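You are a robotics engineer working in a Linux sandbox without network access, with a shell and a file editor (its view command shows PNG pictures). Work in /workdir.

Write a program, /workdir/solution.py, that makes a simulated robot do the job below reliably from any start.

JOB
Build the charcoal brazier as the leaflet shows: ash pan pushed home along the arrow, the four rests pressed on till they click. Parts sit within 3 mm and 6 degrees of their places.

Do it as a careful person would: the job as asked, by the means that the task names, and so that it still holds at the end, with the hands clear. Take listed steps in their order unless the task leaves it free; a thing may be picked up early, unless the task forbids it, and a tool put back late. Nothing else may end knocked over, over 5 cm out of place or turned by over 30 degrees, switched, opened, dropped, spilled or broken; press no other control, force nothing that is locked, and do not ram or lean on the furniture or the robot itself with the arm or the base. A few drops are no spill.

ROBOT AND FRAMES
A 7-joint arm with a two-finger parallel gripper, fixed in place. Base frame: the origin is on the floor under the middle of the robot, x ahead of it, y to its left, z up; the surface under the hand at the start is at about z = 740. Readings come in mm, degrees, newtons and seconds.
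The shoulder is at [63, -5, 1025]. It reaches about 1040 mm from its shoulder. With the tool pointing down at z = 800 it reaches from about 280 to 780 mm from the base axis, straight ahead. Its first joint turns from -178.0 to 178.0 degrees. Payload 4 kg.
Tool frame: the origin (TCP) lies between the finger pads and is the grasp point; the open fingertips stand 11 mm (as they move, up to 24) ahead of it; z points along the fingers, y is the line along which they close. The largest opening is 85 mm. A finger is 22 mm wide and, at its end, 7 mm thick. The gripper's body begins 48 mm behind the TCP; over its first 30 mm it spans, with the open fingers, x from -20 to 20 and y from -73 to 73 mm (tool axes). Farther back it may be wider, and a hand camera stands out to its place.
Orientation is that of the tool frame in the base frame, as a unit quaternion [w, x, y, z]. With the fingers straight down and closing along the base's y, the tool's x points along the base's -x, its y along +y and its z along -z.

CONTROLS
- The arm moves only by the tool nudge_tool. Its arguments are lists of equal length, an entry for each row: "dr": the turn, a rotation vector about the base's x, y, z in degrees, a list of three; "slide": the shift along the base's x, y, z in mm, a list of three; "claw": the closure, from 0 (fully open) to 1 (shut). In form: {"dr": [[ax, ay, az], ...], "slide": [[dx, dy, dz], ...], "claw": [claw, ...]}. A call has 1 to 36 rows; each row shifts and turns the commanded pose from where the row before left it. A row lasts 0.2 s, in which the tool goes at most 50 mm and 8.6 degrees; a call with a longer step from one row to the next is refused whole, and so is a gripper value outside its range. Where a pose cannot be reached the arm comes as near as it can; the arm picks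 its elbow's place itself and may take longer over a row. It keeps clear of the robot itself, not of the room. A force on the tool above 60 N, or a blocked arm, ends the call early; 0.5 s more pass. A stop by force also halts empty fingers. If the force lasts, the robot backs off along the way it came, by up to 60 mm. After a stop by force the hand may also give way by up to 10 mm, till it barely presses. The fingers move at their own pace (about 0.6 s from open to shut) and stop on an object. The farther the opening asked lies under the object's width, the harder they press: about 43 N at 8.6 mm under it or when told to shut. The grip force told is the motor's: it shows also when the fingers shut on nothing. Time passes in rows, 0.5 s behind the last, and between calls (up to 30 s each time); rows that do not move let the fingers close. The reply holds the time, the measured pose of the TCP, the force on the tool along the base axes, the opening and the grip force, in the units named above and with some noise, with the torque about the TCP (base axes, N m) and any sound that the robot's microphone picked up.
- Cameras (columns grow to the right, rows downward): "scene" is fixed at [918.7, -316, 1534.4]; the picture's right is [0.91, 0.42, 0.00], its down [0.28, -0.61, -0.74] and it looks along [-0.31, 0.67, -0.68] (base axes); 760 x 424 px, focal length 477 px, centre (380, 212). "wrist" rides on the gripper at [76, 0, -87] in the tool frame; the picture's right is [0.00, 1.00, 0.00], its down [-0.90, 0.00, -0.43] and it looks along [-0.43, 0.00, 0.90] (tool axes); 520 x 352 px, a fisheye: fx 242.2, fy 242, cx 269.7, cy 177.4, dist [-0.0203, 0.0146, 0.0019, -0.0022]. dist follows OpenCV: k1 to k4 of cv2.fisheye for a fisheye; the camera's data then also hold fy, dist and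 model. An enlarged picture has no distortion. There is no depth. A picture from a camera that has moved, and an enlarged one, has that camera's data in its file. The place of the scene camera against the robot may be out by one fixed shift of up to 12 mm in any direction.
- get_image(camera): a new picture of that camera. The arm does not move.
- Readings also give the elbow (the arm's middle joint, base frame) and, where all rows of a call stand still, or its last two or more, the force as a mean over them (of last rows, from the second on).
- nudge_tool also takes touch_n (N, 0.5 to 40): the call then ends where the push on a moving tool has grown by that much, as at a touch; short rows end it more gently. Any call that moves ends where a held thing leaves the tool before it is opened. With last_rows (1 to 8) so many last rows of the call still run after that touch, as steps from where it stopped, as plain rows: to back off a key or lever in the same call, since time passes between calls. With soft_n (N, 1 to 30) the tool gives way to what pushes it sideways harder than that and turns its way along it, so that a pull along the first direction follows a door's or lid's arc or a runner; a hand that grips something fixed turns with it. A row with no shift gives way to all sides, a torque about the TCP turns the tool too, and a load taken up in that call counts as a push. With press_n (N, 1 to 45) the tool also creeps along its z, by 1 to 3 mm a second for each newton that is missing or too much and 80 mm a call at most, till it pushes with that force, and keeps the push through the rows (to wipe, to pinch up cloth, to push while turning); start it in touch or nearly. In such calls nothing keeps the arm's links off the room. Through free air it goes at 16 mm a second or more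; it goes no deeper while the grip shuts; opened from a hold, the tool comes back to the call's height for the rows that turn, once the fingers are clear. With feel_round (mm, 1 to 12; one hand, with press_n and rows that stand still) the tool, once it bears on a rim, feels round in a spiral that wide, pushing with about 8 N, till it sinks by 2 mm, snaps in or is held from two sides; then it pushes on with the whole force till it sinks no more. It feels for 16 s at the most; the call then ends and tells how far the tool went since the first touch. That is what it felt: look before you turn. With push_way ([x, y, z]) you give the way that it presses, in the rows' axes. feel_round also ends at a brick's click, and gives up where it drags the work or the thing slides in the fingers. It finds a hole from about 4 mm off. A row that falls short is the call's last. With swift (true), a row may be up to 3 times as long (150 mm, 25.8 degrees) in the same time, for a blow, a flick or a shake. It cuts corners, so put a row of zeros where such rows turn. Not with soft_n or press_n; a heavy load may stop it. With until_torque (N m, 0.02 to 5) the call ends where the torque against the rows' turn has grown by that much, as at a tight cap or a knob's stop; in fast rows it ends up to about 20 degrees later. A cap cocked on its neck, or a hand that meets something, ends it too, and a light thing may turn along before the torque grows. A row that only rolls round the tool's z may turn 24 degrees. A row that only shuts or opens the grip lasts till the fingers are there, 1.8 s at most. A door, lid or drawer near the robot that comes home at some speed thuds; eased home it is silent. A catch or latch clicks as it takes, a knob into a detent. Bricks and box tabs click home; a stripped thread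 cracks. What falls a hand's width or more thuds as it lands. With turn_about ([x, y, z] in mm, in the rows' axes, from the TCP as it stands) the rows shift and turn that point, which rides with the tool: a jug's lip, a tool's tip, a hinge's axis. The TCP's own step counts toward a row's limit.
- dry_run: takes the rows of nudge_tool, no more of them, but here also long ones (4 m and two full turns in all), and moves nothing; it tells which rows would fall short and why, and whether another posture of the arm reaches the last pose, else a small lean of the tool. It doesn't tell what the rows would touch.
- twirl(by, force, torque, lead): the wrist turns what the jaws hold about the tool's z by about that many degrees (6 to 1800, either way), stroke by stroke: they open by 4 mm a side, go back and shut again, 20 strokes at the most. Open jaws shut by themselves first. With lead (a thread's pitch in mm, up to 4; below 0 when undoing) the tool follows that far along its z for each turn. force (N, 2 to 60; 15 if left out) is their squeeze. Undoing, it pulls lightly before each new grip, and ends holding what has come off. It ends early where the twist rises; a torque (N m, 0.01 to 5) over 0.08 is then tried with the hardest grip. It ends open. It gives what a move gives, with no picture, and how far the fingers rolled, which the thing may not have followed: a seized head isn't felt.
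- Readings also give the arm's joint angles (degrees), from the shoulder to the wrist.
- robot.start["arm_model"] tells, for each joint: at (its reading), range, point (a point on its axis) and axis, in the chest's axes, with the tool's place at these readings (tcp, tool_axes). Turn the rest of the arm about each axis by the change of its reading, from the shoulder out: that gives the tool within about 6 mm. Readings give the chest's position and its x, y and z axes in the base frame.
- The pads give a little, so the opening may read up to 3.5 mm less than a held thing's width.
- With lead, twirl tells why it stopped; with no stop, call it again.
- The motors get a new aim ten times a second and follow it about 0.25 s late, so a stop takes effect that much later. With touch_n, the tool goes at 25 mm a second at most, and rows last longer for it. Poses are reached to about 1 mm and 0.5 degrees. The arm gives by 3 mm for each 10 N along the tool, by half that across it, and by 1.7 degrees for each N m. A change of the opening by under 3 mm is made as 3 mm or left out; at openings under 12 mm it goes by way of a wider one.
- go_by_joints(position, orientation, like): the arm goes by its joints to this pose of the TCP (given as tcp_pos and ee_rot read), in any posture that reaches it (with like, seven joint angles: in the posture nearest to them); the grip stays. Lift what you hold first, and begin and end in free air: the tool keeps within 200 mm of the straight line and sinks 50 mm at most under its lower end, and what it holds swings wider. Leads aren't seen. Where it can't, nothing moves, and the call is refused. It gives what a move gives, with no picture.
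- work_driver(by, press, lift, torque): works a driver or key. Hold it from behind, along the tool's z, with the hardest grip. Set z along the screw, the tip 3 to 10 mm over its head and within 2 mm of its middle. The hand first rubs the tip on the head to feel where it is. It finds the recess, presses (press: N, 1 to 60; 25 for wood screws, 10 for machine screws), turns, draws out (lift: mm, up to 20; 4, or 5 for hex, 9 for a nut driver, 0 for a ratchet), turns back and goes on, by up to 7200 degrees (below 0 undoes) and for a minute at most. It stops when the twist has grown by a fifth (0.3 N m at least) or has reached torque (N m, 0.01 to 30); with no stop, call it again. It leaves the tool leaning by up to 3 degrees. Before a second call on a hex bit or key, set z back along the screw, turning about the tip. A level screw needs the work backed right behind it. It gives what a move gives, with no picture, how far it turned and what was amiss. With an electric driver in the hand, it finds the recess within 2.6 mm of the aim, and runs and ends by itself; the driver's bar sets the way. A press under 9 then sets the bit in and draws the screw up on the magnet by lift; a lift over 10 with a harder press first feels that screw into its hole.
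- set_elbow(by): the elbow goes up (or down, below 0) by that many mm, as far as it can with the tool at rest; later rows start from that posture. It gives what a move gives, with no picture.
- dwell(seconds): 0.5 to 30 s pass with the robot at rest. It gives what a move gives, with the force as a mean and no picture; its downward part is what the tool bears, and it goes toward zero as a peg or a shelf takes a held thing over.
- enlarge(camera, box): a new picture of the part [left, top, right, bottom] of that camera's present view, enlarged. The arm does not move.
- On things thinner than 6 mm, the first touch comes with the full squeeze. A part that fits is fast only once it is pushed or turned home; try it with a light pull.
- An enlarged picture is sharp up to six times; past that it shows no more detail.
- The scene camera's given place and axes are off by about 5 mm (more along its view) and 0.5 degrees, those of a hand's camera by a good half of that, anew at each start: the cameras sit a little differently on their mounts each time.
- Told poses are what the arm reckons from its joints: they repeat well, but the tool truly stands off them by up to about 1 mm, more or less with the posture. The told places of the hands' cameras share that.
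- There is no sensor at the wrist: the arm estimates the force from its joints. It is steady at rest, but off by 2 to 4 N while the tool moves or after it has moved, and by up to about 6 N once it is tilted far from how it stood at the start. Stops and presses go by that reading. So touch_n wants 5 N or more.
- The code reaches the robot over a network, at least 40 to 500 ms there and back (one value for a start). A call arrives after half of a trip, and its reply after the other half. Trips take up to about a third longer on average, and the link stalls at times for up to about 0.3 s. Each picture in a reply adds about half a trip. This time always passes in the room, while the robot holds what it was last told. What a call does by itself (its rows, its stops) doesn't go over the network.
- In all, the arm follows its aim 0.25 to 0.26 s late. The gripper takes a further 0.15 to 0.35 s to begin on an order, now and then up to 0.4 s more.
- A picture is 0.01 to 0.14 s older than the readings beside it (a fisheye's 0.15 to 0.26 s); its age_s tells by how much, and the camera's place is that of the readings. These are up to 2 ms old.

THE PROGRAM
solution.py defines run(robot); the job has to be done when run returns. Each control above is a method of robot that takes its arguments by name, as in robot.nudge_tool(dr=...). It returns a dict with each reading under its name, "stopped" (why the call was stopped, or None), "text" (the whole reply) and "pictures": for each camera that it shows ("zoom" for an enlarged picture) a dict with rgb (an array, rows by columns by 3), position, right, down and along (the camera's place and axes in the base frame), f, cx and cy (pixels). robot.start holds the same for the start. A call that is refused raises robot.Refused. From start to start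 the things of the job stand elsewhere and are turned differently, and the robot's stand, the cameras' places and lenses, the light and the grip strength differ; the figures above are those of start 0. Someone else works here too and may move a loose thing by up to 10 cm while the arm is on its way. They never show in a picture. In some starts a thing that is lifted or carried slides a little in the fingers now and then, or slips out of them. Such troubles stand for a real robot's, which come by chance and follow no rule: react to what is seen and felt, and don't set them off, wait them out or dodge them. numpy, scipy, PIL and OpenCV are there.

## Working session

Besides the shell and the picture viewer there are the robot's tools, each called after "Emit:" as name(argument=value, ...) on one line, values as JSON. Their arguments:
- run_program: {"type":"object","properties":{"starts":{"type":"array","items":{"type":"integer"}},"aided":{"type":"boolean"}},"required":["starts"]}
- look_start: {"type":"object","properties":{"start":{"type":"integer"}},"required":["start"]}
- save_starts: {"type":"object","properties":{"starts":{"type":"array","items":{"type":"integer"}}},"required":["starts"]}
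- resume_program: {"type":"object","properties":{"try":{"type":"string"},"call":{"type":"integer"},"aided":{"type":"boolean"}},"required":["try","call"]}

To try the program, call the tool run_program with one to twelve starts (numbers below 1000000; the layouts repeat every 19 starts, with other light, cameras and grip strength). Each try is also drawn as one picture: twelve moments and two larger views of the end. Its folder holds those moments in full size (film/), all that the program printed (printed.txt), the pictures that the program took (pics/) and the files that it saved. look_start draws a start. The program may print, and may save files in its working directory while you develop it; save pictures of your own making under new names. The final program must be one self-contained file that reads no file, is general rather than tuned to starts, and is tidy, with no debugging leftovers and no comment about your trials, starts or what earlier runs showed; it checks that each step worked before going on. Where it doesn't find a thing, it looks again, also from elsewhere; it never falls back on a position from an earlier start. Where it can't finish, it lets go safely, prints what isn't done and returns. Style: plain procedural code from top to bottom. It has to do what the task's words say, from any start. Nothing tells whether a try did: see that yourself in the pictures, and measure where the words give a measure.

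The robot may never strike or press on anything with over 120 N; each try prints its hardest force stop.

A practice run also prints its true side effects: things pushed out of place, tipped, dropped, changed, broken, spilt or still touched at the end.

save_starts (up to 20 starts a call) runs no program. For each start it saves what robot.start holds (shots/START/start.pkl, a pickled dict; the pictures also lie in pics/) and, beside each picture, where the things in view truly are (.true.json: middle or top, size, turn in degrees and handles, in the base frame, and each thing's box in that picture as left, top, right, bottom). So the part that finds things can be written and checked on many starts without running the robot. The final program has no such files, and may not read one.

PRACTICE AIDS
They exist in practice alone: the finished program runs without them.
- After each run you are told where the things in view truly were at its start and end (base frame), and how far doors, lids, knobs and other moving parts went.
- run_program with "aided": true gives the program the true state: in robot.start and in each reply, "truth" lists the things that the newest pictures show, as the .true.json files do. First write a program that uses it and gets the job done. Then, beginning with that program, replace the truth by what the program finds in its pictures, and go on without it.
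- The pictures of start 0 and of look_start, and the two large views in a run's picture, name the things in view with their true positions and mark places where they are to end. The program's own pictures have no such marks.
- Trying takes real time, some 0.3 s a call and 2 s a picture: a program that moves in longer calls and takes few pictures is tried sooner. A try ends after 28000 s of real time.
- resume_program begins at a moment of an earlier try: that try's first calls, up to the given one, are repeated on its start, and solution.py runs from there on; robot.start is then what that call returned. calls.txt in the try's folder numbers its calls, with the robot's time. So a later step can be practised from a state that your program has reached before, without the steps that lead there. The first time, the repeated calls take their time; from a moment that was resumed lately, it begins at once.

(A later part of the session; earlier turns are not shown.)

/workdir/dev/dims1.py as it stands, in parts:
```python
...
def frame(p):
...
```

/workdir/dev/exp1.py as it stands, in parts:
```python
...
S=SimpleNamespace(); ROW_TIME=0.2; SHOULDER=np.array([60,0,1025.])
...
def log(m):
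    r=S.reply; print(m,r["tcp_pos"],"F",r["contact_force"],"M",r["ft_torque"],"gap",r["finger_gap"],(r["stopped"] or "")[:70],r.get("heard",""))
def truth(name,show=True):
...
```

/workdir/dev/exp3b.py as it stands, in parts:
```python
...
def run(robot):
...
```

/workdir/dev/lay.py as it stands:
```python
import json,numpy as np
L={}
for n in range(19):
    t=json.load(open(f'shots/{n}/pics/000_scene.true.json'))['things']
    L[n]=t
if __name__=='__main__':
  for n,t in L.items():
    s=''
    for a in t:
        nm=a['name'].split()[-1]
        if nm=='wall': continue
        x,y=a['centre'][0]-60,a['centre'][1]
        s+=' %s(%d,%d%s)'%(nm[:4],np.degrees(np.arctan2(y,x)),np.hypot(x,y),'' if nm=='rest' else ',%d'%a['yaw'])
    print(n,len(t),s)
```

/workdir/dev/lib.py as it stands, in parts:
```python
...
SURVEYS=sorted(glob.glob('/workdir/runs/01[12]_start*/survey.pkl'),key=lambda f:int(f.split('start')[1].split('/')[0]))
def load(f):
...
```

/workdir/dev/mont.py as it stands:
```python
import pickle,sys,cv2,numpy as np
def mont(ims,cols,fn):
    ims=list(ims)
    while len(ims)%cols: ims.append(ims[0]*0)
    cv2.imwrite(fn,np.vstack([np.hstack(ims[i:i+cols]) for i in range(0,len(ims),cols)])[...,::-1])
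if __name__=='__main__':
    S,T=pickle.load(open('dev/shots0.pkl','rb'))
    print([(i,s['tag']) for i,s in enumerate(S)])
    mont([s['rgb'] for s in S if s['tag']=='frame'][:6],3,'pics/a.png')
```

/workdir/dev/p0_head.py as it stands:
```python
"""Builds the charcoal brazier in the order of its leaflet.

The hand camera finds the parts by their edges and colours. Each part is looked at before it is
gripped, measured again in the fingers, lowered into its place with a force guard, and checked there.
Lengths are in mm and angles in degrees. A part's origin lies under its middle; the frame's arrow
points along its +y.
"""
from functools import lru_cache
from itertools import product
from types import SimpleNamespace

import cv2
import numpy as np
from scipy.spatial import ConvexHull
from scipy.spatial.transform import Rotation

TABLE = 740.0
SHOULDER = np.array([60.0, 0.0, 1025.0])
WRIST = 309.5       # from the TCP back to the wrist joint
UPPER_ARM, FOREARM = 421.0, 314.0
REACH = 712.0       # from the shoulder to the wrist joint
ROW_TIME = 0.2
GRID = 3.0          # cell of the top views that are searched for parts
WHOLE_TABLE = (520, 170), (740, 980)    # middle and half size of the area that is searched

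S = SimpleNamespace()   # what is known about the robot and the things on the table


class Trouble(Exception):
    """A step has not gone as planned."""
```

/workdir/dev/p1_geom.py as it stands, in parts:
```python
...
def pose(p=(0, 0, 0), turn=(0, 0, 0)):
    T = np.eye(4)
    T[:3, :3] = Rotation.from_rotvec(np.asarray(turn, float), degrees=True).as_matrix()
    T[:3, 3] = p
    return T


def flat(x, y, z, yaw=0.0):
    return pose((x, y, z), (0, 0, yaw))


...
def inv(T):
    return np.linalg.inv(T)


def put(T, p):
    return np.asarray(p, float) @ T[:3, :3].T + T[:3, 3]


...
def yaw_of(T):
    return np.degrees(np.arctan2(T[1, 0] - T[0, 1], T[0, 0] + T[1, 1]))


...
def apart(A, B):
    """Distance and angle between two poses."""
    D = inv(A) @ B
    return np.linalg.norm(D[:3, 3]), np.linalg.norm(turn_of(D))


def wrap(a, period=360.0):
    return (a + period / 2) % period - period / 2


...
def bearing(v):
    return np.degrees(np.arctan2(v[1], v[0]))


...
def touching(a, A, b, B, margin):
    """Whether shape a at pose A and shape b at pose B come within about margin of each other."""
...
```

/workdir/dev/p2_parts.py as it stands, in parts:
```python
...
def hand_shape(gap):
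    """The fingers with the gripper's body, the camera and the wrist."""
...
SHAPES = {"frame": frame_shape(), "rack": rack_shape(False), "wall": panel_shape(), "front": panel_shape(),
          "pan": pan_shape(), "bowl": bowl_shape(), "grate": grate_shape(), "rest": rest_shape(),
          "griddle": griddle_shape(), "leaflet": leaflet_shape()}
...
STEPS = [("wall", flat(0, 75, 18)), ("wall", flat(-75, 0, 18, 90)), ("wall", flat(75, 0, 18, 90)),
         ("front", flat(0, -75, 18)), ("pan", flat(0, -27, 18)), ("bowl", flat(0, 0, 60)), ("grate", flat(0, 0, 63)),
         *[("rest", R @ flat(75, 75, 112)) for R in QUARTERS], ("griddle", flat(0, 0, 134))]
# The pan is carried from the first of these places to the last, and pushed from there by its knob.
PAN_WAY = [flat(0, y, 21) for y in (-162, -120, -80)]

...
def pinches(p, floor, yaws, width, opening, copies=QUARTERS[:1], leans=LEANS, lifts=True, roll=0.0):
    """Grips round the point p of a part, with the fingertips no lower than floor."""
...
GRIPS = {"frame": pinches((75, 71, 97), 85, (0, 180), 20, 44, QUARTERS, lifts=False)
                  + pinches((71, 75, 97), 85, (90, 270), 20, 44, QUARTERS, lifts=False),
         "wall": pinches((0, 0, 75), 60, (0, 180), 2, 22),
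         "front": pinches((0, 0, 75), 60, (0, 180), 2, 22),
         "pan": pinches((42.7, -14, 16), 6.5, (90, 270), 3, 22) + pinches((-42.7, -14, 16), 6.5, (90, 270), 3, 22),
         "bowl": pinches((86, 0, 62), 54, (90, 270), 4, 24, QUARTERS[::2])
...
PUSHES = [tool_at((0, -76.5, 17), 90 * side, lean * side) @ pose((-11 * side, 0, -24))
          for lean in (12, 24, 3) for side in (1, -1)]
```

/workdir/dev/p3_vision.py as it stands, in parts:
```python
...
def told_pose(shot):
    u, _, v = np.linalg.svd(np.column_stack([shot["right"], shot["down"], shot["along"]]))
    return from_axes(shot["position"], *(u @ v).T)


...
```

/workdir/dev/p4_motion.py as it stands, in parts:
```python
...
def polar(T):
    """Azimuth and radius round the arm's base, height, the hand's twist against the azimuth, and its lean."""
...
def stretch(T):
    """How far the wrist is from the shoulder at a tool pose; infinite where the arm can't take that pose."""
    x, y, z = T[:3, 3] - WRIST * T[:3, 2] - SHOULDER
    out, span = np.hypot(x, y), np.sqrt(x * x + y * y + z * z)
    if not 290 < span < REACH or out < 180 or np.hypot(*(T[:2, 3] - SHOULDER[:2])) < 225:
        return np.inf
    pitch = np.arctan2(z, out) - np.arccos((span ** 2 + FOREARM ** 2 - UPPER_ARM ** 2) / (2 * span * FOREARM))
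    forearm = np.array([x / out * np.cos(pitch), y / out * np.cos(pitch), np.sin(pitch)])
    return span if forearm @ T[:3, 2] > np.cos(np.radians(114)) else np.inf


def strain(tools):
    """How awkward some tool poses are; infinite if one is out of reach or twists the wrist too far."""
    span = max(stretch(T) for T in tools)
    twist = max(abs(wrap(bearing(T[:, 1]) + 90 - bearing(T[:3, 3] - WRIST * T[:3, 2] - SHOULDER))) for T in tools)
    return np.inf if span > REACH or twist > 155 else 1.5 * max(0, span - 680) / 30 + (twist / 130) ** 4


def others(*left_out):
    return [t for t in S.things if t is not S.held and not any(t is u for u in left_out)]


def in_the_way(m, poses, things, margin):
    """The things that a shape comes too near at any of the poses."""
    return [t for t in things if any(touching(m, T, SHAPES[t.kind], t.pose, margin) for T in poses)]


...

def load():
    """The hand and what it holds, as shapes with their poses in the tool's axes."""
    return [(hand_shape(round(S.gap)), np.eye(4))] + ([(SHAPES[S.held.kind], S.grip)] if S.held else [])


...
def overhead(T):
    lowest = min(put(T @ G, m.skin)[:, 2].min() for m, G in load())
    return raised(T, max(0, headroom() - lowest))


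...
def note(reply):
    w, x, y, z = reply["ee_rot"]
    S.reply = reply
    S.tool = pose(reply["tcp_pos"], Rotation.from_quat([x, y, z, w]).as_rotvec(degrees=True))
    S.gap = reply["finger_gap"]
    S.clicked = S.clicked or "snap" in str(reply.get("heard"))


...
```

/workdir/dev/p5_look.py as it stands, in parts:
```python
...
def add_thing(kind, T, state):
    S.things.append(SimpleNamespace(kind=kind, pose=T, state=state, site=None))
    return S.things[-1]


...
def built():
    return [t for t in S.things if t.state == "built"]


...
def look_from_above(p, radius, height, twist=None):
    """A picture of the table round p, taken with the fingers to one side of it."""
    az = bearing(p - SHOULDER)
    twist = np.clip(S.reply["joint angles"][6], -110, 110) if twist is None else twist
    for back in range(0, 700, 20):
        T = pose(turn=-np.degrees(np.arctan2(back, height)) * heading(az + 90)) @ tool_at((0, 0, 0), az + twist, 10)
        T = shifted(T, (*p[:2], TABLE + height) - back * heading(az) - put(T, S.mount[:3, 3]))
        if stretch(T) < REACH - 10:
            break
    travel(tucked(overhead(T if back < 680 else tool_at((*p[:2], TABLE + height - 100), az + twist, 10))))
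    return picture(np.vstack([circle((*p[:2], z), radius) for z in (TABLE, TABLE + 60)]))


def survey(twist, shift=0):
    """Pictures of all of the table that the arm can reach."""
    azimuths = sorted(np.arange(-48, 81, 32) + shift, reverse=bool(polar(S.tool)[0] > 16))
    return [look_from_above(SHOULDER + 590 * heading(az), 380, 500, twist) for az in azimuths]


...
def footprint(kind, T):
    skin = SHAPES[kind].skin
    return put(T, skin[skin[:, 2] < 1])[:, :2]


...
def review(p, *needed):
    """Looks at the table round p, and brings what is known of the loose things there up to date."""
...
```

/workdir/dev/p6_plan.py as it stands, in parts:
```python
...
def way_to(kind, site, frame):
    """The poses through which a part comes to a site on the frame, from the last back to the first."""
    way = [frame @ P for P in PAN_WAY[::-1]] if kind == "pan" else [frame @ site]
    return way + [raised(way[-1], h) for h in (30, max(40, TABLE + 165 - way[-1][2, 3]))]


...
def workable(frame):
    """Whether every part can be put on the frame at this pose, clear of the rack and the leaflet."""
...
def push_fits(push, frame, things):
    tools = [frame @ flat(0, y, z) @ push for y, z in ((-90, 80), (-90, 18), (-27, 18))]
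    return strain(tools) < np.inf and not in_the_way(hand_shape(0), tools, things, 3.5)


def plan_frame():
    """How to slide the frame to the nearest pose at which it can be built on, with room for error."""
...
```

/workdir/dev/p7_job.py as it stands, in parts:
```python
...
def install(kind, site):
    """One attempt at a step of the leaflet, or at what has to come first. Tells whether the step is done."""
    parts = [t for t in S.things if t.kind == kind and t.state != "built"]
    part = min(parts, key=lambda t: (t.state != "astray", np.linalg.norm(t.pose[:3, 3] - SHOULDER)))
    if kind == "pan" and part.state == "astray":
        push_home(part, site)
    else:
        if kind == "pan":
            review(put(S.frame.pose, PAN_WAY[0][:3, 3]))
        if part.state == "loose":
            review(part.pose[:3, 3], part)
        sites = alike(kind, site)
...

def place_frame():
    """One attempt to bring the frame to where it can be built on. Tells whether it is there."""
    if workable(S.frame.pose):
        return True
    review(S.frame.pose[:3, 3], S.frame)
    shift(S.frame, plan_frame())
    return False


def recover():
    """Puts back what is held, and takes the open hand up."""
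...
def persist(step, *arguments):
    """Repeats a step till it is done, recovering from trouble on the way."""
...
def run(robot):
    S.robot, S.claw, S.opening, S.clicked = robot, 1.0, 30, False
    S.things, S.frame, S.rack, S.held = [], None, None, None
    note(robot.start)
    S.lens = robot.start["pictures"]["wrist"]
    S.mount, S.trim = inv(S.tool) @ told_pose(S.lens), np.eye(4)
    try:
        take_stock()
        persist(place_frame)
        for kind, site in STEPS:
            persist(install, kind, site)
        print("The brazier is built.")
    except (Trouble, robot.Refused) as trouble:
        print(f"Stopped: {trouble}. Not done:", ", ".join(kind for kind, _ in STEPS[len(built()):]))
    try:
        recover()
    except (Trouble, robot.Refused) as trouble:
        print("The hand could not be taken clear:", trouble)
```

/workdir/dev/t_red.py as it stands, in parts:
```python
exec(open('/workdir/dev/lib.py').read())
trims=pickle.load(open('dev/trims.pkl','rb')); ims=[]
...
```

```bash
cd /workdir; export OMP_NUM_THREADS=1 OPENBLAS_NUM_THREADS=1; cat > dev/mock.py <<'E'
exec(open('/workdir/dev/lib.py').read())
from lay import L
import traceback
class Refused(Exception): pass
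VERB=len(sys.argv)>2
def j7_of(T): return wrap(bearing(T[:, 1]) + 90 - bearing(T[:3, 3] - WRIST * T[:3, 2] - SHOULDER))
class Mock:
    Refused=Refused
    def __init__(s,n):
        s.start=pickle.load(open(f'shots/{n}/start.pkl','rb')); note0(s.start); s.T=S.tool; s.gap=85; s.t=0; s.j7=s.start['joint angles'][6]; s.width=0; s.warn={}; s.calls=0
    def w(s,k):
        k=(S.step,k); s.warn[k]=s.warn.get(k,0)+1
    def nudge_tool(s,dr,slide,claw,touch_n=None):
        assert 1<=len(dr)<=36,len(dr); s.calls+=1
        if claw[0]<1: s.gap=85*(1-claw[0])
        else: s.gap=s.width
        for a,d in zip(dr,slide):
            assert np.linalg.norm(a)<8.6 and np.linalg.norm(d)<50
            T=pose(turn=a)@s.T; T[:3,3]=s.T[:3,3]+d; s.T=T; s.t+=.2
            s.j7+=wrap(j7_of(T)-s.j7)
            if abs(s.j7)>174: s.w('j7')
            x=T[:3,3]-WRIST*T[:3,2]-SHOULDER
            if stretch(T)==np.inf and not REACH<np.linalg.norm(x)<REACH+6: s.w('reach %s'%(np.round([np.linalg.norm(x),*polar(T)[1:3]],-1)))
            H=hand_shape(round(s.gap))
            for t in in_the_way(H,[T],others(),0):
                if not (s.width and t is S.target) and not (S.step=='pan' and t.kind=='pan') and not (S.held is S.frame and t.state=='built'): s.w('hand-'+t.kind)
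            if put(T,H.skin)[:,2].min()<TABLE: s.w('hand-table')
            if S.held:
                for t in in_the_way(SHAPES[S.held.kind],[T@S.grip],others(),0):
                    if not ((touch_n or np.hypot(*d[:2])<3) and (t.state in('built','fixed') or t is S.frame)): s.w('held-'+t.kind)
        s.t+=.8
        q=Rotation.from_matrix(s.T[:3,:3]).as_quat()
        return {'tcp_pos':s.T[:3,3].copy(),'ee_rot':[q[3],*q[:3]],'finger_gap':s.gap,'joint angles':[0]*6+[s.j7],'stopped':None,'heard':'snap','contact_force':[0,0,0]}
def note0(r): S.clicked=False; note(r)
def picture(points): S.pics+=1; return None
def confirm(t,v): return True
def spot(t,v,a): return True
def gauge(): S.pics+=1
def sits(part,site):
    look_from_above(put(S.frame.pose, 0.5 * site[:3, 3]), 150, 330); return True
def take_stock():
    side=np.sign(S.reply["joint angles"][6]) or 1
    tr={}
    for a in L[N]: tr.setdefault(a['name'].split()[-1],[]).append(flat(*a['centre'][:2],740,a['yaw']))
    survey(90*side,0)
    S.frame=add_thing('frame',tr['frame'][0],'loose'); side=np.sign(S.reply["joint angles"][6]) or 1
    for twist, height in ((115, 300), (0, 350), (-115, 300)): look_from_above(S.frame.pose[:3, 3], 140, height, twist * side)
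    for k in ["bowl","griddle","pan","grate","rest","leaflet"]:
        for T in tr[k]: add_thing(k,T,'fixed' if k=='leaflet' else 'loose')
    p=np.mean([t[:3,3] for t in tr['front']+tr['wall']],0); R=flat(*p,yaw_of(tr['front'][0])); S.rack=add_thing('rack',R,'fixed')
    for slot in SLOTS: add_thing('front' if np.linalg.norm((R@slot)[:2,3]-tr['front'][0][:2,3])<15 else 'wall',R@slot,'racked').site=slot
    S.table = ConvexHull(np.vstack([footprint(t.kind, t.pose) for t in S.things])).equations
    assert len(S.things)==15,len(S.things)
    if 'MOVE' in globals(): MOVE()
_grasp,_install,_shift,_jaws=grasp,install,shift,jaws
def grasp(t,g):
    S.target=t; S.pending=g.width; S.log.append('%s%s'%(t.kind[:4],'/%d'%g.lean if g.lean else ''))
    return _grasp(t,g)
def jaws(g):
    S.robot.width=S.pending if g==0 else 0
    if g==0: S.pending=0
    _jaws(g)
def install(k,s): S.step=k; return _install(k,s)
def shift(t,p):
    if not p.blockers: S.log.append('[%s %s %.0f %.0f°]'%('lift' if p.grip.lifts else 'SLIDE',t.kind,*apart(t.pose,p.way[0])))
    return _shift(t,p)
if __name__=='__main__':
  for N in eval(sys.argv[1]):
    S.pics=0; S.step='-'; S.log=[]; S.target=None; S.pending=0; t0=time.time(); R=Mock(N)
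    try: run(R)
    except Exception: traceback.print_exc()
    print('L',N,'robot %.0fs calls %d pics %d cpu %.0fs'%(R.t,R.calls,S.pics,time.time()-t0),' '.join(S.log),R.warn or '',flush=True)
E
timeout 550 python dev/mock.py "[8,2,4]"
```

```text
L 8 robot 0s calls 0 pics 0 cpu 0s  
L 2 robot 0s calls 0 pics 0 cpu 0s  
L 4 robot 0s calls 0 pics 0 cpu 0s  Traceback (most recent call last):
  File "/workdir/dev/mock.py", line 70, in <module>
    try: run(R)
         ~~~^^^
  File "SRC", line 1432, in run
  File "/workdir/dev/mock.py", line 45, in take_stock
    survey(90*side,0)
    ~~~~~~^^^^^^^^^^^
  File "SRC", line 909, in survey
  File "SRC", line 902, in look_from_above
  File "SRC", line 743, in overhead
TypeError: load() missing 1 required positional argument: 'f'
Traceback (most recent call last):
  File "/workdir/dev/mock.py", line 70, in <module>
    try: run(R)
         ~~~^^^
  File "SRC", line 1432, in run
  File "/workdir/dev/mock.py", line 45, in take_stock
    survey(90*side,0)
    ~~~~~~^^^^^^^^^^^
  File "SRC", line 909, in survey
  File "SRC", line 902, in look_from_above
  File "SRC", line 743, in overhead
TypeError: load() missing 1 required positional argument: 'f'
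Traceback (most recent call last):
  File "/workdir/dev/mock.py", line 70, in <module>
    try: run(R)
         ~~~^^^
  File "SRC", line 1432, in run
  File "/workdir/dev/mock.py", line 45, in take_stock
    survey(90*side,0)
    ~~~~~~^^^^^^^^^^^
  File "SRC", line 909, in survey
  File "SRC", line 902, in look_from_above
  File "SRC", line 743, in overhead
TypeError: load() missing 1 required positional argument: 'f'
```

```bash
cd /workdir; export OMP_NUM_THREADS=1 OPENBLAS_NUM_THREADS=1; sed -i 's/def load():/def burden():/; s/in load()/in burden()/g' dev/p4_motion.py; grep -n "load()" dev/p*.py; (timeout 550 python dev/mock.py "[8,2,4,5,7]" > /tmp/s1.txt 2>&1 & timeout 550 python dev/mock.py "[0,1,3]" > /tmp/s2.txt 2>&1; wait); cat /tmp/s1.txt /tmp/s2.txt
```

```text
Traceback (most recent call last):
  File "/workdir/dev/mock.py", line 70, in <module>
    try: run(R)
         ~~~^^^
  File "SRC", line 1432, in run
  File "/workdir/dev/mock.py", line 49, in take_stock
    for T in tr[k]: add_thing(k,T,'fixed' if k=='leaflet' else 'loose')
             ~~^^^
KeyError: 'leaflet'
L 8 robot 26s calls 8 pics 8 cpu 0s  
Traceback (most recent call last):
  File "/workdir/dev/mock.py", line 70, in <module>
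    try: run(R)
         ~~~^^^
  File "SRC", line 1432, in run
  File "/workdir/dev/mock.py", line 49, in take_stock
    for T in tr[k]: add_thing(k,T,'fixed' if k=='leaflet' else 'loose')
             ~~^^^
KeyError: 'leaflet'
L 2 robot 26s calls 8 pics 8 cpu 0s  
Traceback (most recent call last):
  File "/workdir/dev/mock.py", line 70, in <module>
    try: run(R)
         ~~~^^^
  File "SRC", line 1432, in run
  File "/workdir/dev/mock.py", line 49, in take_stock
    for T in tr[k]: add_thing(k,T,'fixed' if k=='leaflet' else 'loose')
             ~~^^^
KeyError: 'leaflet'
L 4 robot 26s calls 8 pics 8 cpu 0s  
Traceback (most recent call last):
  File "/workdir/dev/mock.py", line 70, in <module>
    try: run(R)
         ~~~^^^
  File "SRC", line 1432, in run
  File "/workdir/dev/mock.py", line 49, in take_stock
    for T in tr[k]: add_thing(k,T,'fixed' if k=='leaflet' else 'loose')
             ~~^^^
KeyError: 'leaflet'
L 5 robot 26s calls 8 pics 8 cpu 0s  
Traceback (most recent call last):
  File "/workdir/dev/mock.py", line 70, in <module>
    try: run(R)
         ~~~^^^
  File "SRC", line 1432, in run
  File "/workdir/dev/mock.py", line 49, in take_stock
    for T in tr[k]: add_thing(k,T,'fixed' if k=='leaflet' else 'loose')
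             ~~^^^
KeyError: 'leaflet'
L 7 robot 26s calls 8 pics 8 cpu 0s  
Traceback (most recent call last):
  File "/workdir/dev/mock.py", line 70, in <module>
    try: run(R)
         ~~~^^^
  File "SRC", line 1432, in run
  File "/workdir/dev/mock.py", line 49, in take_stock
    for T in tr[k]: add_thing(k,T,'fixed' if k=='leaflet' else 'loose')
             ~~^^^
KeyError: 'leaflet'
L 0 robot 27s calls 8 pics 8 cpu 0s  
Traceback (most recent call last):
  File "/workdir/dev/mock.py", line 70, in <module>
    try: run(R)
         ~~~^^^
  File "SRC", line 1432, in run
  File "/workdir/dev/mock.py", line 49, in take_stock
    for T in tr[k]: add_thing(k,T,'fixed' if k=='leaflet' else 'loose')
             ~~^^^
KeyError: 'leaflet'
L 1 robot 28s calls 8 pics 8 cpu 0s  
Traceback (most recent call last):
  File "/workdir/dev/mock.py", line 70, in <module>
    try: run(R)
         ~~~^^^
  File "SRC", line 1432, in run
  File "/workdir/dev/mock.py", line 49, in take_stock
    for T in tr[k]: add_thing(k,T,'fixed' if k=='leaflet' else 'loose')
             ~~^^^
KeyError: 'leaflet'
L 3 robot 27s calls 8 pics 8 cpu 0s  
```

```bash
cd /workdir; export OMP_NUM_THREADS=1 OPENBLAS_NUM_THREADS=1; python - <<'E'
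exec(open('/workdir/dev/lib.py').read())
from lay import L
for n in L:
    w=json.load(open(f'shots/{n}/pics/000_wrist.true.json'))['things']
    print(n,len(L[n]),[a['name'] for a in L[n]+w if 'leaf' in a['name'] or 'sheet' in a['name']])
print([a['name'] for a in L[0]])
for f in SURVEYS:
    n,V,T=load(f); print(n%19,[ (np.round(t[:2,3]),round(yaw_of(t))) for t in T.get('leaflet',[])], np.round(T['frame'][0][:2,3]), [a['centre'] for a in L[n%19] if 'frame' in a['name']])
E
```

```text
0 13 []
1 13 []
2 13 []
3 13 []
4 13 []
5 13 []
6 13 []
7 13 []
8 13 []
9 13 []
10 13 []
11 13 []
12 13 []
13 14 ['charcoal brazier leaflet', 'charcoal brazier leaflet']
14 13 []
15 13 []
16 13 []
17 13 []
18 13 []
['brazier frame', 'brazier front', 'brazier wall', 'brazier wall', 'brazier wall', 'ash pan', 'fire bowl', 'fire grate', 'round griddle', 'griddle rest', 'griddle rest', 'griddle rest', 'griddle rest']
0 [(array([1002.,  410.]), -44)] [604. 405.] [[604.0, 405.0, 803.0]]
1 [(array([850., 492.]), -41)] [500. 496.] [[500.0, 496.0, 803.0]]
2 [(array([882., 342.]), -44)] [573. 303.] [[573.0, 303.0, 803.0]]
3 [(array([851., 506.]), -46)] [542. 452.] [[542.0, 452.0, 803.0]]
4 [(array([965., 395.]), -45)] [540. 381.] [[540.0, 381.0, 803.0]]
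5 [(array([ 932., -164.]), -94)] [665.  15.] [[665.0, 15.0, 803.0]]
7 [(array([878., 274.]), -35)] [507. 187.] [[507.0, 187.0, 803.0]]
9 [(array([ 869., -291.]), -89)] [610. -64.] [[610.0, -64.0, 803.0]]
10 [] [404. 259.] [[404.0, 259.0, 803.0]]
11 [] [600. 202.] [[600.0, 202.0, 803.0]]
12 [(array([848., 449.]), -36)] [431. 574.] [[431.0, 574.0, 803.0]]
13 [(array([ 789., -148.]), -86)] [530.  91.] [[530.0, 91.0, 803.0]]
14 [] [340. 335.] [[340.0, 335.0, 803.0]]
15 [(array([860., 488.]), -52)] [436. 544.] [[436.0, 544.0, 803.0]]
```

```bash
cd /workdir; export OMP_NUM_THREADS=1 OPENBLAS_NUM_THREADS=1; python - <<'E'
p='dev/mock.py'; s=open(p).read()
s=s.replace("    survey(90*side,0)\n","    import os\n    tr['leaflet']=[T for k,T in pickle.load(open(f'dev/stock_{N}.pkl','rb')) if k=='leaflet'] if os.path.exists(f'dev/stock_{N}.pkl') else [flat(900,480,740,-45)]\n    survey(90*side,0)\n")
open(p,'w').write(s)
E
(timeout 550 python dev/mock.py "[8,2,4,5,7]" > /tmp/s1.txt 2>&1 & timeout 550 python dev/mock.py "[0,1,3]" > /tmp/s2.txt 2>&1; wait); cat /tmp/s1.txt /tmp/s2.txt
```

```text
Trying again: there is no better place for the pan
Trying again: there is no better place for the pan
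Trying again: there is no better place for the pan
Trying again: there is no better place for the pan
Trying again: there is no better place for the pan
Trying again: there is no better place for the pan
Stopped: there is no better place for the pan. Not done: pan, bowl, grate, rest, rest, rest, rest, griddle
L 8 robot 170s calls 80 pics 40 cpu 32s wall wall wall fron 
The brazier is built.
L 2 robot 438s calls 220 pics 82 cpu 4s [SLIDE frame 25 15°] fram wall wall wall/12 fron pan/36 bowl/12 grat rest/12 rest rest rest grid {('rest', 'hand-bowl'): 24, ('rest', 'hand-frame'): 12, ('rest', 'hand-wall'): 13}
The brazier is built.
L 4 robot 439s calls 220 pics 82 cpu 50s [SLIDE frame 100 45°] fram wall/12 wall wall/12 fron pan/36 bowl/12 grat rest/12 rest rest rest grid {('rest', 'hand-bowl'): 24, ('rest', 'hand-frame'): 12, ('rest', 'hand-wall'): 9, ('rest', 'hand-front'): 3}
The brazier is built.
L 5 robot 476s calls 244 pics 88 cpu 4s [SLIDE frame 0 30°] fram [SLIDE frame 25 0°] fram wall/12 wall/12 wall fron pan/36 [SLIDE bowl 50 0°] bowl/24 bowl/24 grat rest rest/12 rest rest grid {('rest', 'hand-bowl'): 24, ('rest', 'hand-frame'): 12, ('rest', 'hand-wall'): 13}
Trying again: there is no better place for the pan
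Trying again: there is no better place for the pan
Trying again: there is no better place for the pan
Trying again: there is no better place for the pan
Trying again: there is no better place for the pan
Trying again: there is no better place for the pan
Stopped: there is no better place for the pan. Not done: pan, bowl, grate, rest, rest, rest, rest, griddle
L 7 robot 182s calls 92 pics 43 cpu 44s [SLIDE frame 25 75°] fram wall wall wall fron 
Trying again: there is no better place for the pan
Trying again: there is no better place for the pan
Trying again: there is no better place for the pan
Trying again: there is no better place for the pan
Trying again: there is no better place for the pan
Trying again: there is no better place for the pan
Stopped: there is no better place for the pan. Not done: wall, wall, wall, front, pan, bowl, grate, rest, rest, rest, rest, griddle
L 0 robot 51s calls 21 pics 20 cpu 173s  
The brazier is built.
L 1 robot 479s calls 248 pics 89 cpu 38s [lift grate 300 0°] grat/12 [SLIDE frame 100 0°] fram wall wall wall fron pan/36 [SLIDE bowl 100 0°] bowl/24 bowl/12 grat/12 rest rest rest rest/12 grid/12 {('rest', 'hand-bowl'): 24, ('rest', 'hand-frame'): 11, ('rest', 'hand-wall'): 12}
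The brazier is built.
L 3 robot 452s calls 232 pics 85 cpu 14s [SLIDE frame 75 60°] fram wall/12 wall wall/12 fron pan/36 [SLIDE bowl 50 0°] bowl/12 bowl/12 grat rest/12 rest/12 rest rest/12 grid {('rest', 'hand-bowl'): 24, ('rest', 'hand-frame'): 10, ('rest', 'hand-wall'): 7, ('rest', 'hand-front'): 3}
```

```bash
cd /workdir; export OMP_NUM_THREADS=1 OPENBLAS_NUM_THREADS=1; cat > dev/t_pan.py <<'E'
exec(open('/workdir/dev/lib.py').read())
F=np.eye(4)
obs=[('frame',SHAPES['frame'],F),('front',SHAPES['front'],flat(0,-75,18))]
for gy in (-14,-22,-28):
  for g in pinches((42.7, gy, 16), 6.5, (90, 270), 3, 22):
    s='gy %d cam%+d dir_y %.2f self%d '%(gy,np.sign(g.pose[1,0]),g.pose[1,2],touching(hand_shape(22),g.pose,SHAPES['pan'],F,1))
    for y in range(-70,-130,-2):
        if not any(touching(hand_shape(22),flat(0,y,21)@g.pose,m,T,3.5) for _,m,T in obs): break
    print(s,y)
E
python dev/t_pan.py
```

```text
gy -14 cam+1 dir_y 0.00 self1  -92
gy -14 cam+1 dir_y 0.21 self1  -82
gy -14 cam+1 dir_y -0.21 self1  -126
gy -14 cam+1 dir_y 0.41 self1  -82
gy -14 cam+1 dir_y -0.41 self1  -128
gy -14 cam+1 dir_y 0.59 self1  -80
gy -14 cam+1 dir_y -0.59 self1  -128
gy -14 cam-1 dir_y 0.00 self1  -92
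gy -14 cam-1 dir_y -0.21 self1  -126
gy -14 cam-1 dir_y 0.21 self1  -82
gy -14 cam-1 dir_y -0.41 self1  -128
gy -14 cam-1 dir_y 0.41 self1  -82
gy -14 cam-1 dir_y -0.59 self1  -128
gy -14 cam-1 dir_y 0.59 self1  -80
gy -22 cam+1 dir_y 0.00 self1  -84
gy -22 cam+1 dir_y 0.21 self1  -74
gy -22 cam+1 dir_y -0.21 self1  -118
gy -22 cam+1 dir_y 0.41 self1  -74
gy -22 cam+1 dir_y -0.41 self1  -128
gy -22 cam+1 dir_y 0.59 self1  -72
gy -22 cam+1 dir_y -0.59 self1  -128
gy -22 cam-1 dir_y 0.00 self1  -84
gy -22 cam-1 dir_y -0.21 self1  -118
gy -22 cam-1 dir_y 0.21 self1  -74
gy -22 cam-1 dir_y -0.41 self1  -128
gy -22 cam-1 dir_y 0.41 self1  -74
gy -22 cam-1 dir_y -0.59 self1  -128
gy -22 cam-1 dir_y 0.59 self1  -72
gy -28 cam+1 dir_y 0.00 self1  -78
gy -28 cam+1 dir_y 0.21 self1  -70
gy -28 cam+1 dir_y -0.21 self1  -112
gy -28 cam+1 dir_y 0.41 self1  -70
gy -28 cam+1 dir_y -0.41 self1  -128
gy -28 cam+1 dir_y 0.59 self1  -70
gy -28 cam+1 dir_y -0.59 self1  -128
gy -28 cam-1 dir_y 0.00 self1  -78
gy -28 cam-1 dir_y -0.21 self1  -112
gy -28 cam-1 dir_y 0.21 self1  -70
gy -28 cam-1 dir_y -0.41 self1  -128
gy -28 cam-1 dir_y 0.41 self1  -70
gy -28 cam-1 dir_y -0.59 self1  -128
gy -28 cam-1 dir_y 0.59 self1  -70
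```

```bash
cd /workdir; export OMP_NUM_THREADS=1 OPENBLAS_NUM_THREADS=1; python dev/lay.py; python - <<'E'
p='dev/p2_parts.py'; s=open(p).read()
s=s.replace('''"pan": pinches((42.7, -14, 16), 6.5, (90, 270), 3, 22) + pinches((-42.7, -14, 16), 6.5, (90, 270), 3, 22),''','''"pan": [grip for x in (42.7, -42.7)
                 for grip in pinches((x, -22, 16), 6.5, (90, 270), 3, 22, leans=(0, 8, -8, 16, -16, 26, -26))],''')
s=s.replace("(-162, -120, -80)","(-162, -120, -79)")
open(p,'w').write(s)
E
cat > dev/t_work.py <<'E'
import sys; sys.argv=sys.argv[:2]
__name__='x'
exec(open('/workdir/dev/mock.py').read())
def why(frame):
    out=[]
    fixed = [t for t in others() if t.state in ("fixed", "racked")]
    b=in_the_way(SHAPES["pan"], [frame @ P for P in PAN_WAY], fixed, 8)
    if b: out.append('corridor:'+b[0].kind)
    if not any(push_fits(push, frame, fixed) for push in PUSHES): out.append('push')
    for i,(kind, site) in enumerate(STEPS):
        way = way_to(kind, site, frame)
        tools = [(grip.opening, [P @ grip.pose for P in way]) for grip in GRIPS[kind] if grip.lifts and (grip.pose[1, 2] > 0.1 if kind == "pan" else grip.lean <= 12)]
        ok=[(o,p) for o,p in tools if strain(p)<np.inf]
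        if not ok: out.append('reach:%s%d'%(kind,i))
        elif all(in_the_way(hand_shape(o), p, fixed, 6) for o,p in ok): out.append('hit:%s%d'%(kind,i))
    return out
for N in range(19):
    S.pics=0; S.step='-'; S.log=[]; S.target=None; S.pending=0; R=Mock(N)
    S.robot, S.claw, S.opening, S.clicked = R, 1.0, 30, False
    S.things, S.frame, S.rack, S.held = [], None, None, None
    S.lens = R.start["pictures"]["wrist"]; S.mount, S.trim = inv(S.tool) @ told_pose(S.lens), np.eye(4)
    take_stock(); F=S.frame.pose; o=F[:3,3]-SHOULDER
    print(N,'r %.0f arrow-vs-radial %.0f'%(np.hypot(*o[:2]),wrap(yaw_of(F)+90-bearing(o))),why(F))
E
python dev/t_work.py 0
```

```text
0 13  fram(36,678,-129) fron(67,454,-45) pan(35,460,-163) bowl(58,825,108) grat(3,616,53) grid(17,734,-64) rest(72,716) rest(75,665) rest(53,622) rest(10,506)
1 13  fram(48,663,46) fron(75,431,-45) pan(28,584,-27) bowl(63,858,-105) grat(48,461,12) grid(10,733,-65) rest(91,633) rest(79,749) rest(64,633) rest(8,504)
2 13  fram(30,595,22) fron(65,342,-45) pan(23,409,53) bowl(54,670,119) grat(-10,630,18) grid(8,698,51) rest(63,521) rest(77,439) rest(72,597) rest(6,438)
3 13  fram(43,660,-62) fron(72,476,-45) pan(44,437,-104) bowl(59,814,47) grat(13,529,54) grid(20,729,-152) rest(62,637) rest(87,639) rest(59,491) rest(5,731)
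4 13  fram(38,612,49) fron(69,408,-45) pan(31,429,137) bowl(58,772,-115) grat(10,494,-1) grid(10,728,-137) rest(45,427) rest(81,481) rest(89,662) rest(-3,657)
5 13  fram(1,605,-101) fron(38,450,-90) pan(-13,410,-15) bowl(23,848,-178) grat(-36,508,-87) grid(-31,694,-169) rest(50,577) rest(47,643) rest(18,605) rest(-51,556)
6 13  fram(34,635,-49) fron(69,408,-45) pan(28,451,32) bowl(58,738,135) grat(-3,596,178) grid(12,712,-22) rest(46,553) rest(72,810) rest(81,584) rest(10,513)
7 13  fram(22,484,131) fron(49,321,-45) pan(4,601,-46) bowl(43,667,-44) grat(-18,753,50) grid(-6,814,-52) rest(55,584) rest(52,499) rest(62,532) rest(-5,632)
8 13  fram(33,545,-40) fron(65,342,-45) pan(7,489,-42) bowl(61,657,38) grat(-4,548,-61) grid(1,741,145) rest(49,605) rest(26,398) rest(84,539) rest(-14,605)
9 13  fram(-6,553,-79) fron(30,352,-90) pan(-19,368,92) bowl(12,672,3) grat(-30,480,-89) grid(-38,663,173) rest(31,638) rest(15,529) rest(38,564) rest(-55,622)
10 13  fram(36,430,-144) fron(69,408,-45) pan(30,664,-97) bowl(52,689,-156) grat(4,494,-43) grid(8,735,4) rest(77,589) rest(69,751) rest(86,497) rest(17,565)
11 13  fram(20,576,133) fron(40,372,-45) pan(0,595,-41) bowl(44,688,-139) grat(11,770,-54) grid(-4,881,92) rest(57,448) rest(61,369) rest(23,419) rest(-15,722)
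12 13  fram(57,683,108) fron(86,491,-45) pan(42,399,138) bowl(70,912,52) grat(37,606,-163) grid(14,697,-54) rest(81,681) rest(64,428) rest(89,702) rest(25,539)
13 14  fram(10,478,-70) fron(54,345,-90) pan(14,252,-41) bowl(34,682,-40) grat(-23,272,113) grid(-37,544,18) rest(65,474) rest(54,609) rest(52,665) rest(-15,425) leaf(-11,743,-86)
14 13  fram(50,436,-133) fron(75,431,-45) pan(22,426,51) bowl(50,790,113) grat(32,612,-157) grid(11,651,44) rest(81,604) rest(64,733) rest(84,780) rest(-1,514)
15 13  fram(55,661,-35) fron(82,530,-45) pan(57,429,-159) bowl(69,822,129) grat(13,549,-12) grid(33,675,-47) rest(91,617) rest(68,557) rest(84,753) rest(37,460)
16 13  fram(38,652,-46) fron(69,408,-45) pan(29,463,5) bowl(58,766,75) grat(20,702,57) grid(6,769,144) rest(91,569) rest(57,604) rest(82,710) rest(-5,572)
17 13  fram(34,643,60) fron(56,377,-45) pan(21,447,-92) bowl(58,730,157) grat(18,652,-29) grid(0,735,-127) rest(39,485) rest(54,558) rest(75,519) rest(5,487)
18 13  fram(-5,484,-90) fron(42,341,-90) pan(-2,293,9) bowl(22,672,-96) grat(-51,464,-166) grid(-37,610,-99) rest(49,679) rest(30,571) rest(45,531) rest(-58,611)
0 r 678 arrow-vs-radial -76 ['reach:wall1', 'reach:rest8']
1 r 663 arrow-vs-radial 88 ['reach:wall2']
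2 r 596 arrow-vs-radial 81 ['reach:wall2']
3 r 661 arrow-vs-radial -15 ['reach:wall0', 'reach:rest8']
4 r 613 arrow-vs-radial 101 ['reach:wall2']
5 r 605 arrow-vs-radial -12 ['reach:wall0']
6 r 636 arrow-vs-radial 6 ['reach:wall0']
7 r 485 arrow-vs-radial -162 ['corridor:leaflet', 'push', 'reach:pan4']
8 r 546 arrow-vs-radial 16 []
9 r 554 arrow-vs-radial 18 []
10 r 431 arrow-vs-radial -91 ['corridor:rack', 'push', 'hit:pan4']
11 r 577 arrow-vs-radial -158 ['push', 'reach:pan4']
12 r 683 arrow-vs-radial 141 ['push', 'reach:wall2', 'reach:front3', 'reach:pan4', 'reach:rest10']
13 r 479 arrow-vs-radial 9 ['reach:pan4']
14 r 437 arrow-vs-radial -93 ['corridor:rack', 'push', 'hit:pan4']
15 r 661 arrow-vs-radial -0 ['reach:wall0']
16 r 653 arrow-vs-radial 5 ['reach:wall0']
17 r 643 arrow-vs-radial 115 ['push', 'reach:wall2', 'reach:pan4']
18 r 484 arrow-vs-radial 5 ['reach:pan4']
```

```bash
cd /workdir; ls runs/008_start4 runs/008_start4/film; ls runs/*.png 2>/dev/null | head; grep -n "" runs/008_start4/printed.txt | tail -30
```

```text
runs/008_start4:
calls.txt
film
film.png
grip.pkl
pics
printed.txt
solution.py

runs/008_start4/film:
00_0s.png
01_11s.png
02_20s.png
03_30s.png
04_40s.png
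05_57s.png
06_65s.png
07_82s.png
08_92s.png
09_102s.png
10_117s.png
11_135s.png
15:[-1.1 -3.8 -8.3]
16:   truth frame [([498.0, 347.0, 808.0], 77.0, 3, [739.0, 877.0])]
17:lift [407.4, 299.9, 887.6] F [2.4, -1.9, -11.0] M [-0.42, 0.62, -0.25] gap 20.3  
18:[  0.7  -0.9 -11.5]
19:   truth frame [([481.0, 362.0, 824.0], 84.0, 15, [738.0, 911.0])]
20:   truth frame [([483.0, 367.0, 803.0], 86.0, 0, [740.0, 866.0])]
21:   truth pan [([413.0, 199.0, 757.0], 137.0, 0, [740.0, 775.0])]
22:at [454.5, 180.8, 770.1] F [1.2, -1.3, 3.0] M [0.1, 0.29, -0.07] gap 24.9  
23:shut [454.7, 180.6, 770.5] F [0.6, -0.3, 5.7] M [0.31, 0.13, -0.14] gap 2.9  
24:    None
25:   weight [ 0.2  0.3 -5.1]
26:lifted [454.5, 180.5, 829.0] F [1.3, -0.9, -2.1] M [0.2, 0.27, -0.14] gap 2.9  
27:   truth pan [([413.0, 199.0, 816.0], 137.0, 0, [798.0, 834.0])]
28:   truth pan [([413.0, 199.0, 757.0], 137.0, 0, [740.0, 775.0])]
29:   truth griddle [([776.0, 133.0, 760.0], -137.0, 0, [740.0, 780.0])]
30:at [695.9, 78.6, 777.8] F [0.7, -2.0, 1.0] M [0.24, 0.29, 0.11] gap 29.9  
31:shut [695.7, 78.3, 777.6] F [0.5, -1.9, 0.7] M [0.21, 0.25, -0.06] gap 6.1  
32:    None
33:   weight [ 0.6  1.3 -4.4]
34:lifted [695.5, 78.5, 827.4] F [1.2, -0.6, -3.4] M [-0.12, 0.46, 0.01] gap 6.1  
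35:   truth griddle [([777.0, 134.0, 808.0], -137.0, 1, [785.0, 831.0])]
36:   truth griddle [([777.0, 134.0, 760.0], -137.0, 0, [740.0, 780.0])]
37:   truth bowl [([469.0, 655.0, 775.0], -115.0, 0, [740.0, 810.0])]
38:at [431.8, 577.4, 817.4] F [0.4, -1.3, 0.5] M [0.2, 0.08, -0.12] gap 24.9  
39:shut [431.8, 577.2, 817.4] F [0.3, -1.7, 0.7] M [0.19, 0.07, -0.1] gap 4.1  
40:    None
41:   weight [ 1.3 -0.1 -3.8]
42:lifted [432.4, 576.7, 877.5] F [1.8, -1.3, -3.3] M [-0.01, 0.47, 0.03] gap 4.1  
43:   truth bowl [([469.0, 654.0, 834.0], -115.0, 1, [797.0, 870.0])]
44:   truth bowl [([469.0, 655.0, 775.0], -115.0, 0, [740.0, 810.0])]
```

View /workdir/runs/008_start4/film.png

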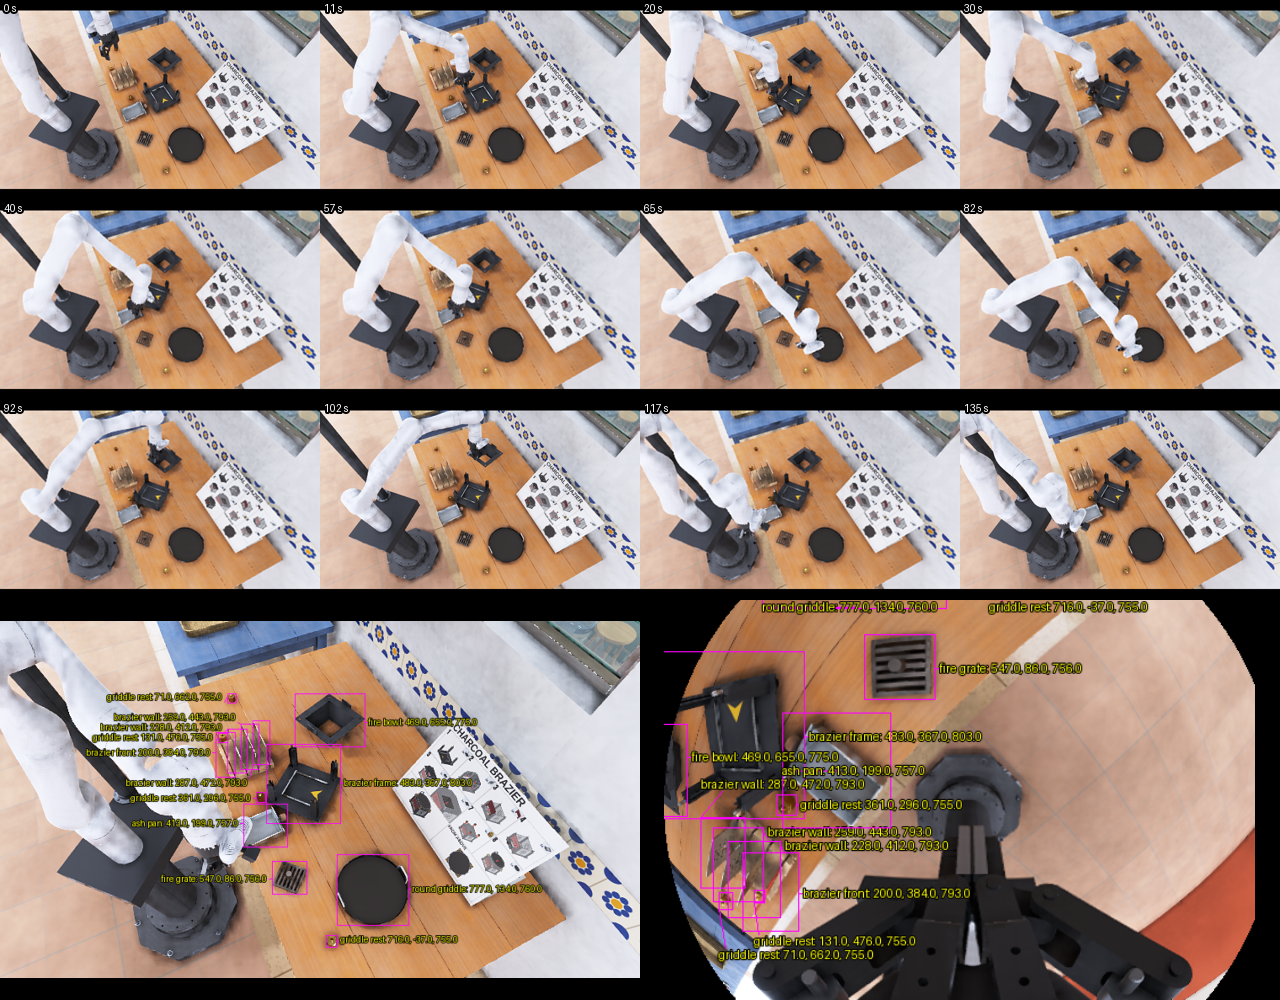

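```bash
cd /workdir; export OMP_NUM_THREADS=1 OPENBLAS_NUM_THREADS=1; python - <<'E'
def sub(p,a,b):
    s=open(p).read(); assert a in s,(p,a); open(p,'w').write(s.replace(a,b))
sub('dev/p0_head.py','REACH = 712.0 ','REACH = 715.0 ')
sub('dev/p4_motion.py','if not 290 < span','if not 258 < span')
sub('dev/p6_plan.py','max(40, TABLE + 165 - way[-1][2, 3])','max(52, TABLE + 150 - way[-1][2, 3])')
sub('dev/p6_plan.py','grip.lean <= 12','grip.lean <= 24')
sub('dev/p7_job.py','''    parts = [t for t in S.things if t.kind == kind and t.state != "built"]
''','''    if not built() and not workable(S.frame.pose):
        review(S.frame.pose[:3, 3], S.frame)
        shift(S.frame, plan_frame())
        return False
    parts = [t for t in S.things if t.kind == kind and t.state != "built"]
''')
sub('dev/p7_job.py','''def place_frame():
    """One attempt to bring the frame to where it can be built on. Tells whether it is there."""
    if workable(S.frame.pose):
        return True
    review(S.frame.pose[:3, 3], S.frame)
    shift(S.frame, plan_frame())
    return False


''','')
sub('dev/p7_job.py','        persist(place_frame)\n','')
sub('dev/mock.py',"if not (s.width and t is S.target) and","if not (S.step=='rest' and S.target.kind=='rest' and t.kind in('bowl','wall','front','frame') and T[2,3]<740+112+27) and not (s.width and t is S.target) and")
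E
sed -i 's/grip.lean <= 12/grip.lean <= 24/' dev/t_work.py; python dev/t_work.py 0
(timeout 500 python dev/mock.py "[8,2,4,5,7,9,10,11,13,14]" > /tmp/s1.txt 2>&1 & timeout 500 python dev/mock.py "[1,3,6,12,15,16,17,18,0]" > /tmp/s2.txt 2>&1; wait); cat /tmp/s1.txt /tmp/s2.txt | uniq | grep -v "is built"
```

```text
0 r 678 arrow-vs-radial -76 ['reach:wall1']
1 r 663 arrow-vs-radial 88 ['reach:wall2']
2 r 596 arrow-vs-radial 81 []
3 r 661 arrow-vs-radial -15 ['reach:wall0']
4 r 613 arrow-vs-radial 101 ['reach:wall2']
5 r 605 arrow-vs-radial -12 []
6 r 636 arrow-vs-radial 6 ['reach:wall0']
7 r 485 arrow-vs-radial -162 ['corridor:leaflet', 'push', 'reach:pan4']
8 r 546 arrow-vs-radial 16 []
9 r 554 arrow-vs-radial 18 []
10 r 431 arrow-vs-radial -91 ['corridor:rack', 'push', 'hit:pan4']
11 r 577 arrow-vs-radial -158 ['push', 'reach:pan4']
12 r 683 arrow-vs-radial 141 ['push', 'reach:front3', 'reach:pan4']
13 r 479 arrow-vs-radial 9 []
14 r 437 arrow-vs-radial -93 ['corridor:rack', 'push', 'hit:pan4']
15 r 661 arrow-vs-radial -0 ['reach:wall0']
16 r 653 arrow-vs-radial 5 ['reach:wall0']
17 r 643 arrow-vs-radial 115 ['push', 'reach:pan4']
18 r 484 arrow-vs-radial 5 []
L 8 robot 439s calls 225 pics 84 cpu 5s wall wall wall fron [lift rest 125 0°] rest pan/8 bowl grat rest rest rest rest grid 
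L 2 robot 422s calls 208 pics 79 cpu 5s wall wall wall/12 fron pan/8 bowl grat rest/12 rest rest rest/12 grid 
L 4 robot 438s calls 220 pics 82 cpu 12s [SLIDE frame 25 45°] fram wall/12 wall wall/24 fron pan/8 bowl grat rest/12 rest rest rest/12 grid 
L 5 robot 429s calls 220 pics 82 cpu 3s wall/24 wall wall fron pan/8 [SLIDE bowl 50 0°] bowl/24 bowl/24 grat rest/12 rest/12 rest rest grid 
L 7 robot 434s calls 220 pics 82 cpu 3s [SLIDE frame 50 0°] fram wall wall wall fron pan/8 bowl/12 grat/12 rest rest rest rest grid/12 
L 9 robot 442s calls 224 pics 83 cpu 3s wall wall wall fron [lift pan 25 45°] pan pan/8 bowl grat rest rest rest rest grid 
L 10 robot 430s calls 220 pics 82 cpu 8s [SLIDE frame 0 90°] fram wall wall wall fron pan/8 bowl grat rest rest rest rest/12 grid 
L 11 robot 424s calls 220 pics 82 cpu 14s [SLIDE frame 25 105°] fram wall wall wall fron pan/8 bowl grat/24 rest rest/12 rest rest/12 grid/36 
L 13 robot 431s calls 224 pics 83 cpu 4s wall wall wall fron [lift pan 0 45°] pan pan/8 bowl/12 grat rest rest rest rest grid 
L 14 robot 468s calls 236 pics 86 cpu 116s [lift pan 50 0°] pan [SLIDE frame 75 45°] fram wall wall wall fron pan/8 bowl/24 grat rest rest rest/12 rest/24 grid {('-', 'j7'): 1, ('wall', 'hand-pan'): 7}
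L 1 robot 455s calls 232 pics 85 cpu 7s [SLIDE frame 0 45°] fram wall/24 wall wall/24 fron pan/8 [SLIDE bowl 50 45°] bowl/24 bowl/24 grat/12 rest/24 rest/12 rest rest/12 grid/12 
L 3 robot 453s calls 232 pics 85 cpu 8s [SLIDE frame 0 60°] fram wall/24 wall wall/24 fron pan/8 [SLIDE bowl 50 0°] bowl/12 bowl/12 grat/12 rest/24 rest/12 rest rest/12 grid 
L 6 robot 434s calls 220 pics 82 cpu 6s [SLIDE frame 0 30°] fram wall/12 wall wall/12 fron pan/8 bowl/12 grat rest/12 rest rest rest/24 grid {('-', 'j7'): 1}
L 12 robot 458s calls 232 pics 85 cpu 9s [SLIDE frame 50 90°] fram wall/12 wall wall/12 fron pan/8 [SLIDE bowl 125 0°] bowl/36 bowl/24 grat rest/12 rest rest/12 rest/12 grid 
Trying again: there is no better place for the rest
Stopped: there is no better place for the rest. Not done: rest, rest, rest, griddle
L 15 robot 321s calls 160 pics 64 cpu 237s [SLIDE frame 25 45°] fram wall/24 wall wall/24 fron pan/8 bowl/24 grat/12 rest/24 
L 16 robot 431s calls 220 pics 82 cpu 4s [SLIDE frame 0 45°] fram wall/12 wall wall/24 fron pan/8 bowl grat/12 rest/24 rest rest rest/12 grid 
L 17 robot 432s calls 220 pics 82 cpu 5s [SLIDE frame 0 60°] fram wall/12 wall wall/24 fron pan/8 bowl/12 grat rest/12 rest rest rest/12 grid 
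L 18 robot 408s calls 208 pics 79 cpu 4s wall wall wall fron pan/8 bowl grat rest rest rest rest/12 grid 
L 0 robot 432s calls 220 pics 82 cpu 21s [SLIDE frame 25 120°] fram wall/24 wall wall/24 fron pan/8 bowl/24 grat/12 rest/24 rest/12 rest rest/12 grid/24 
```

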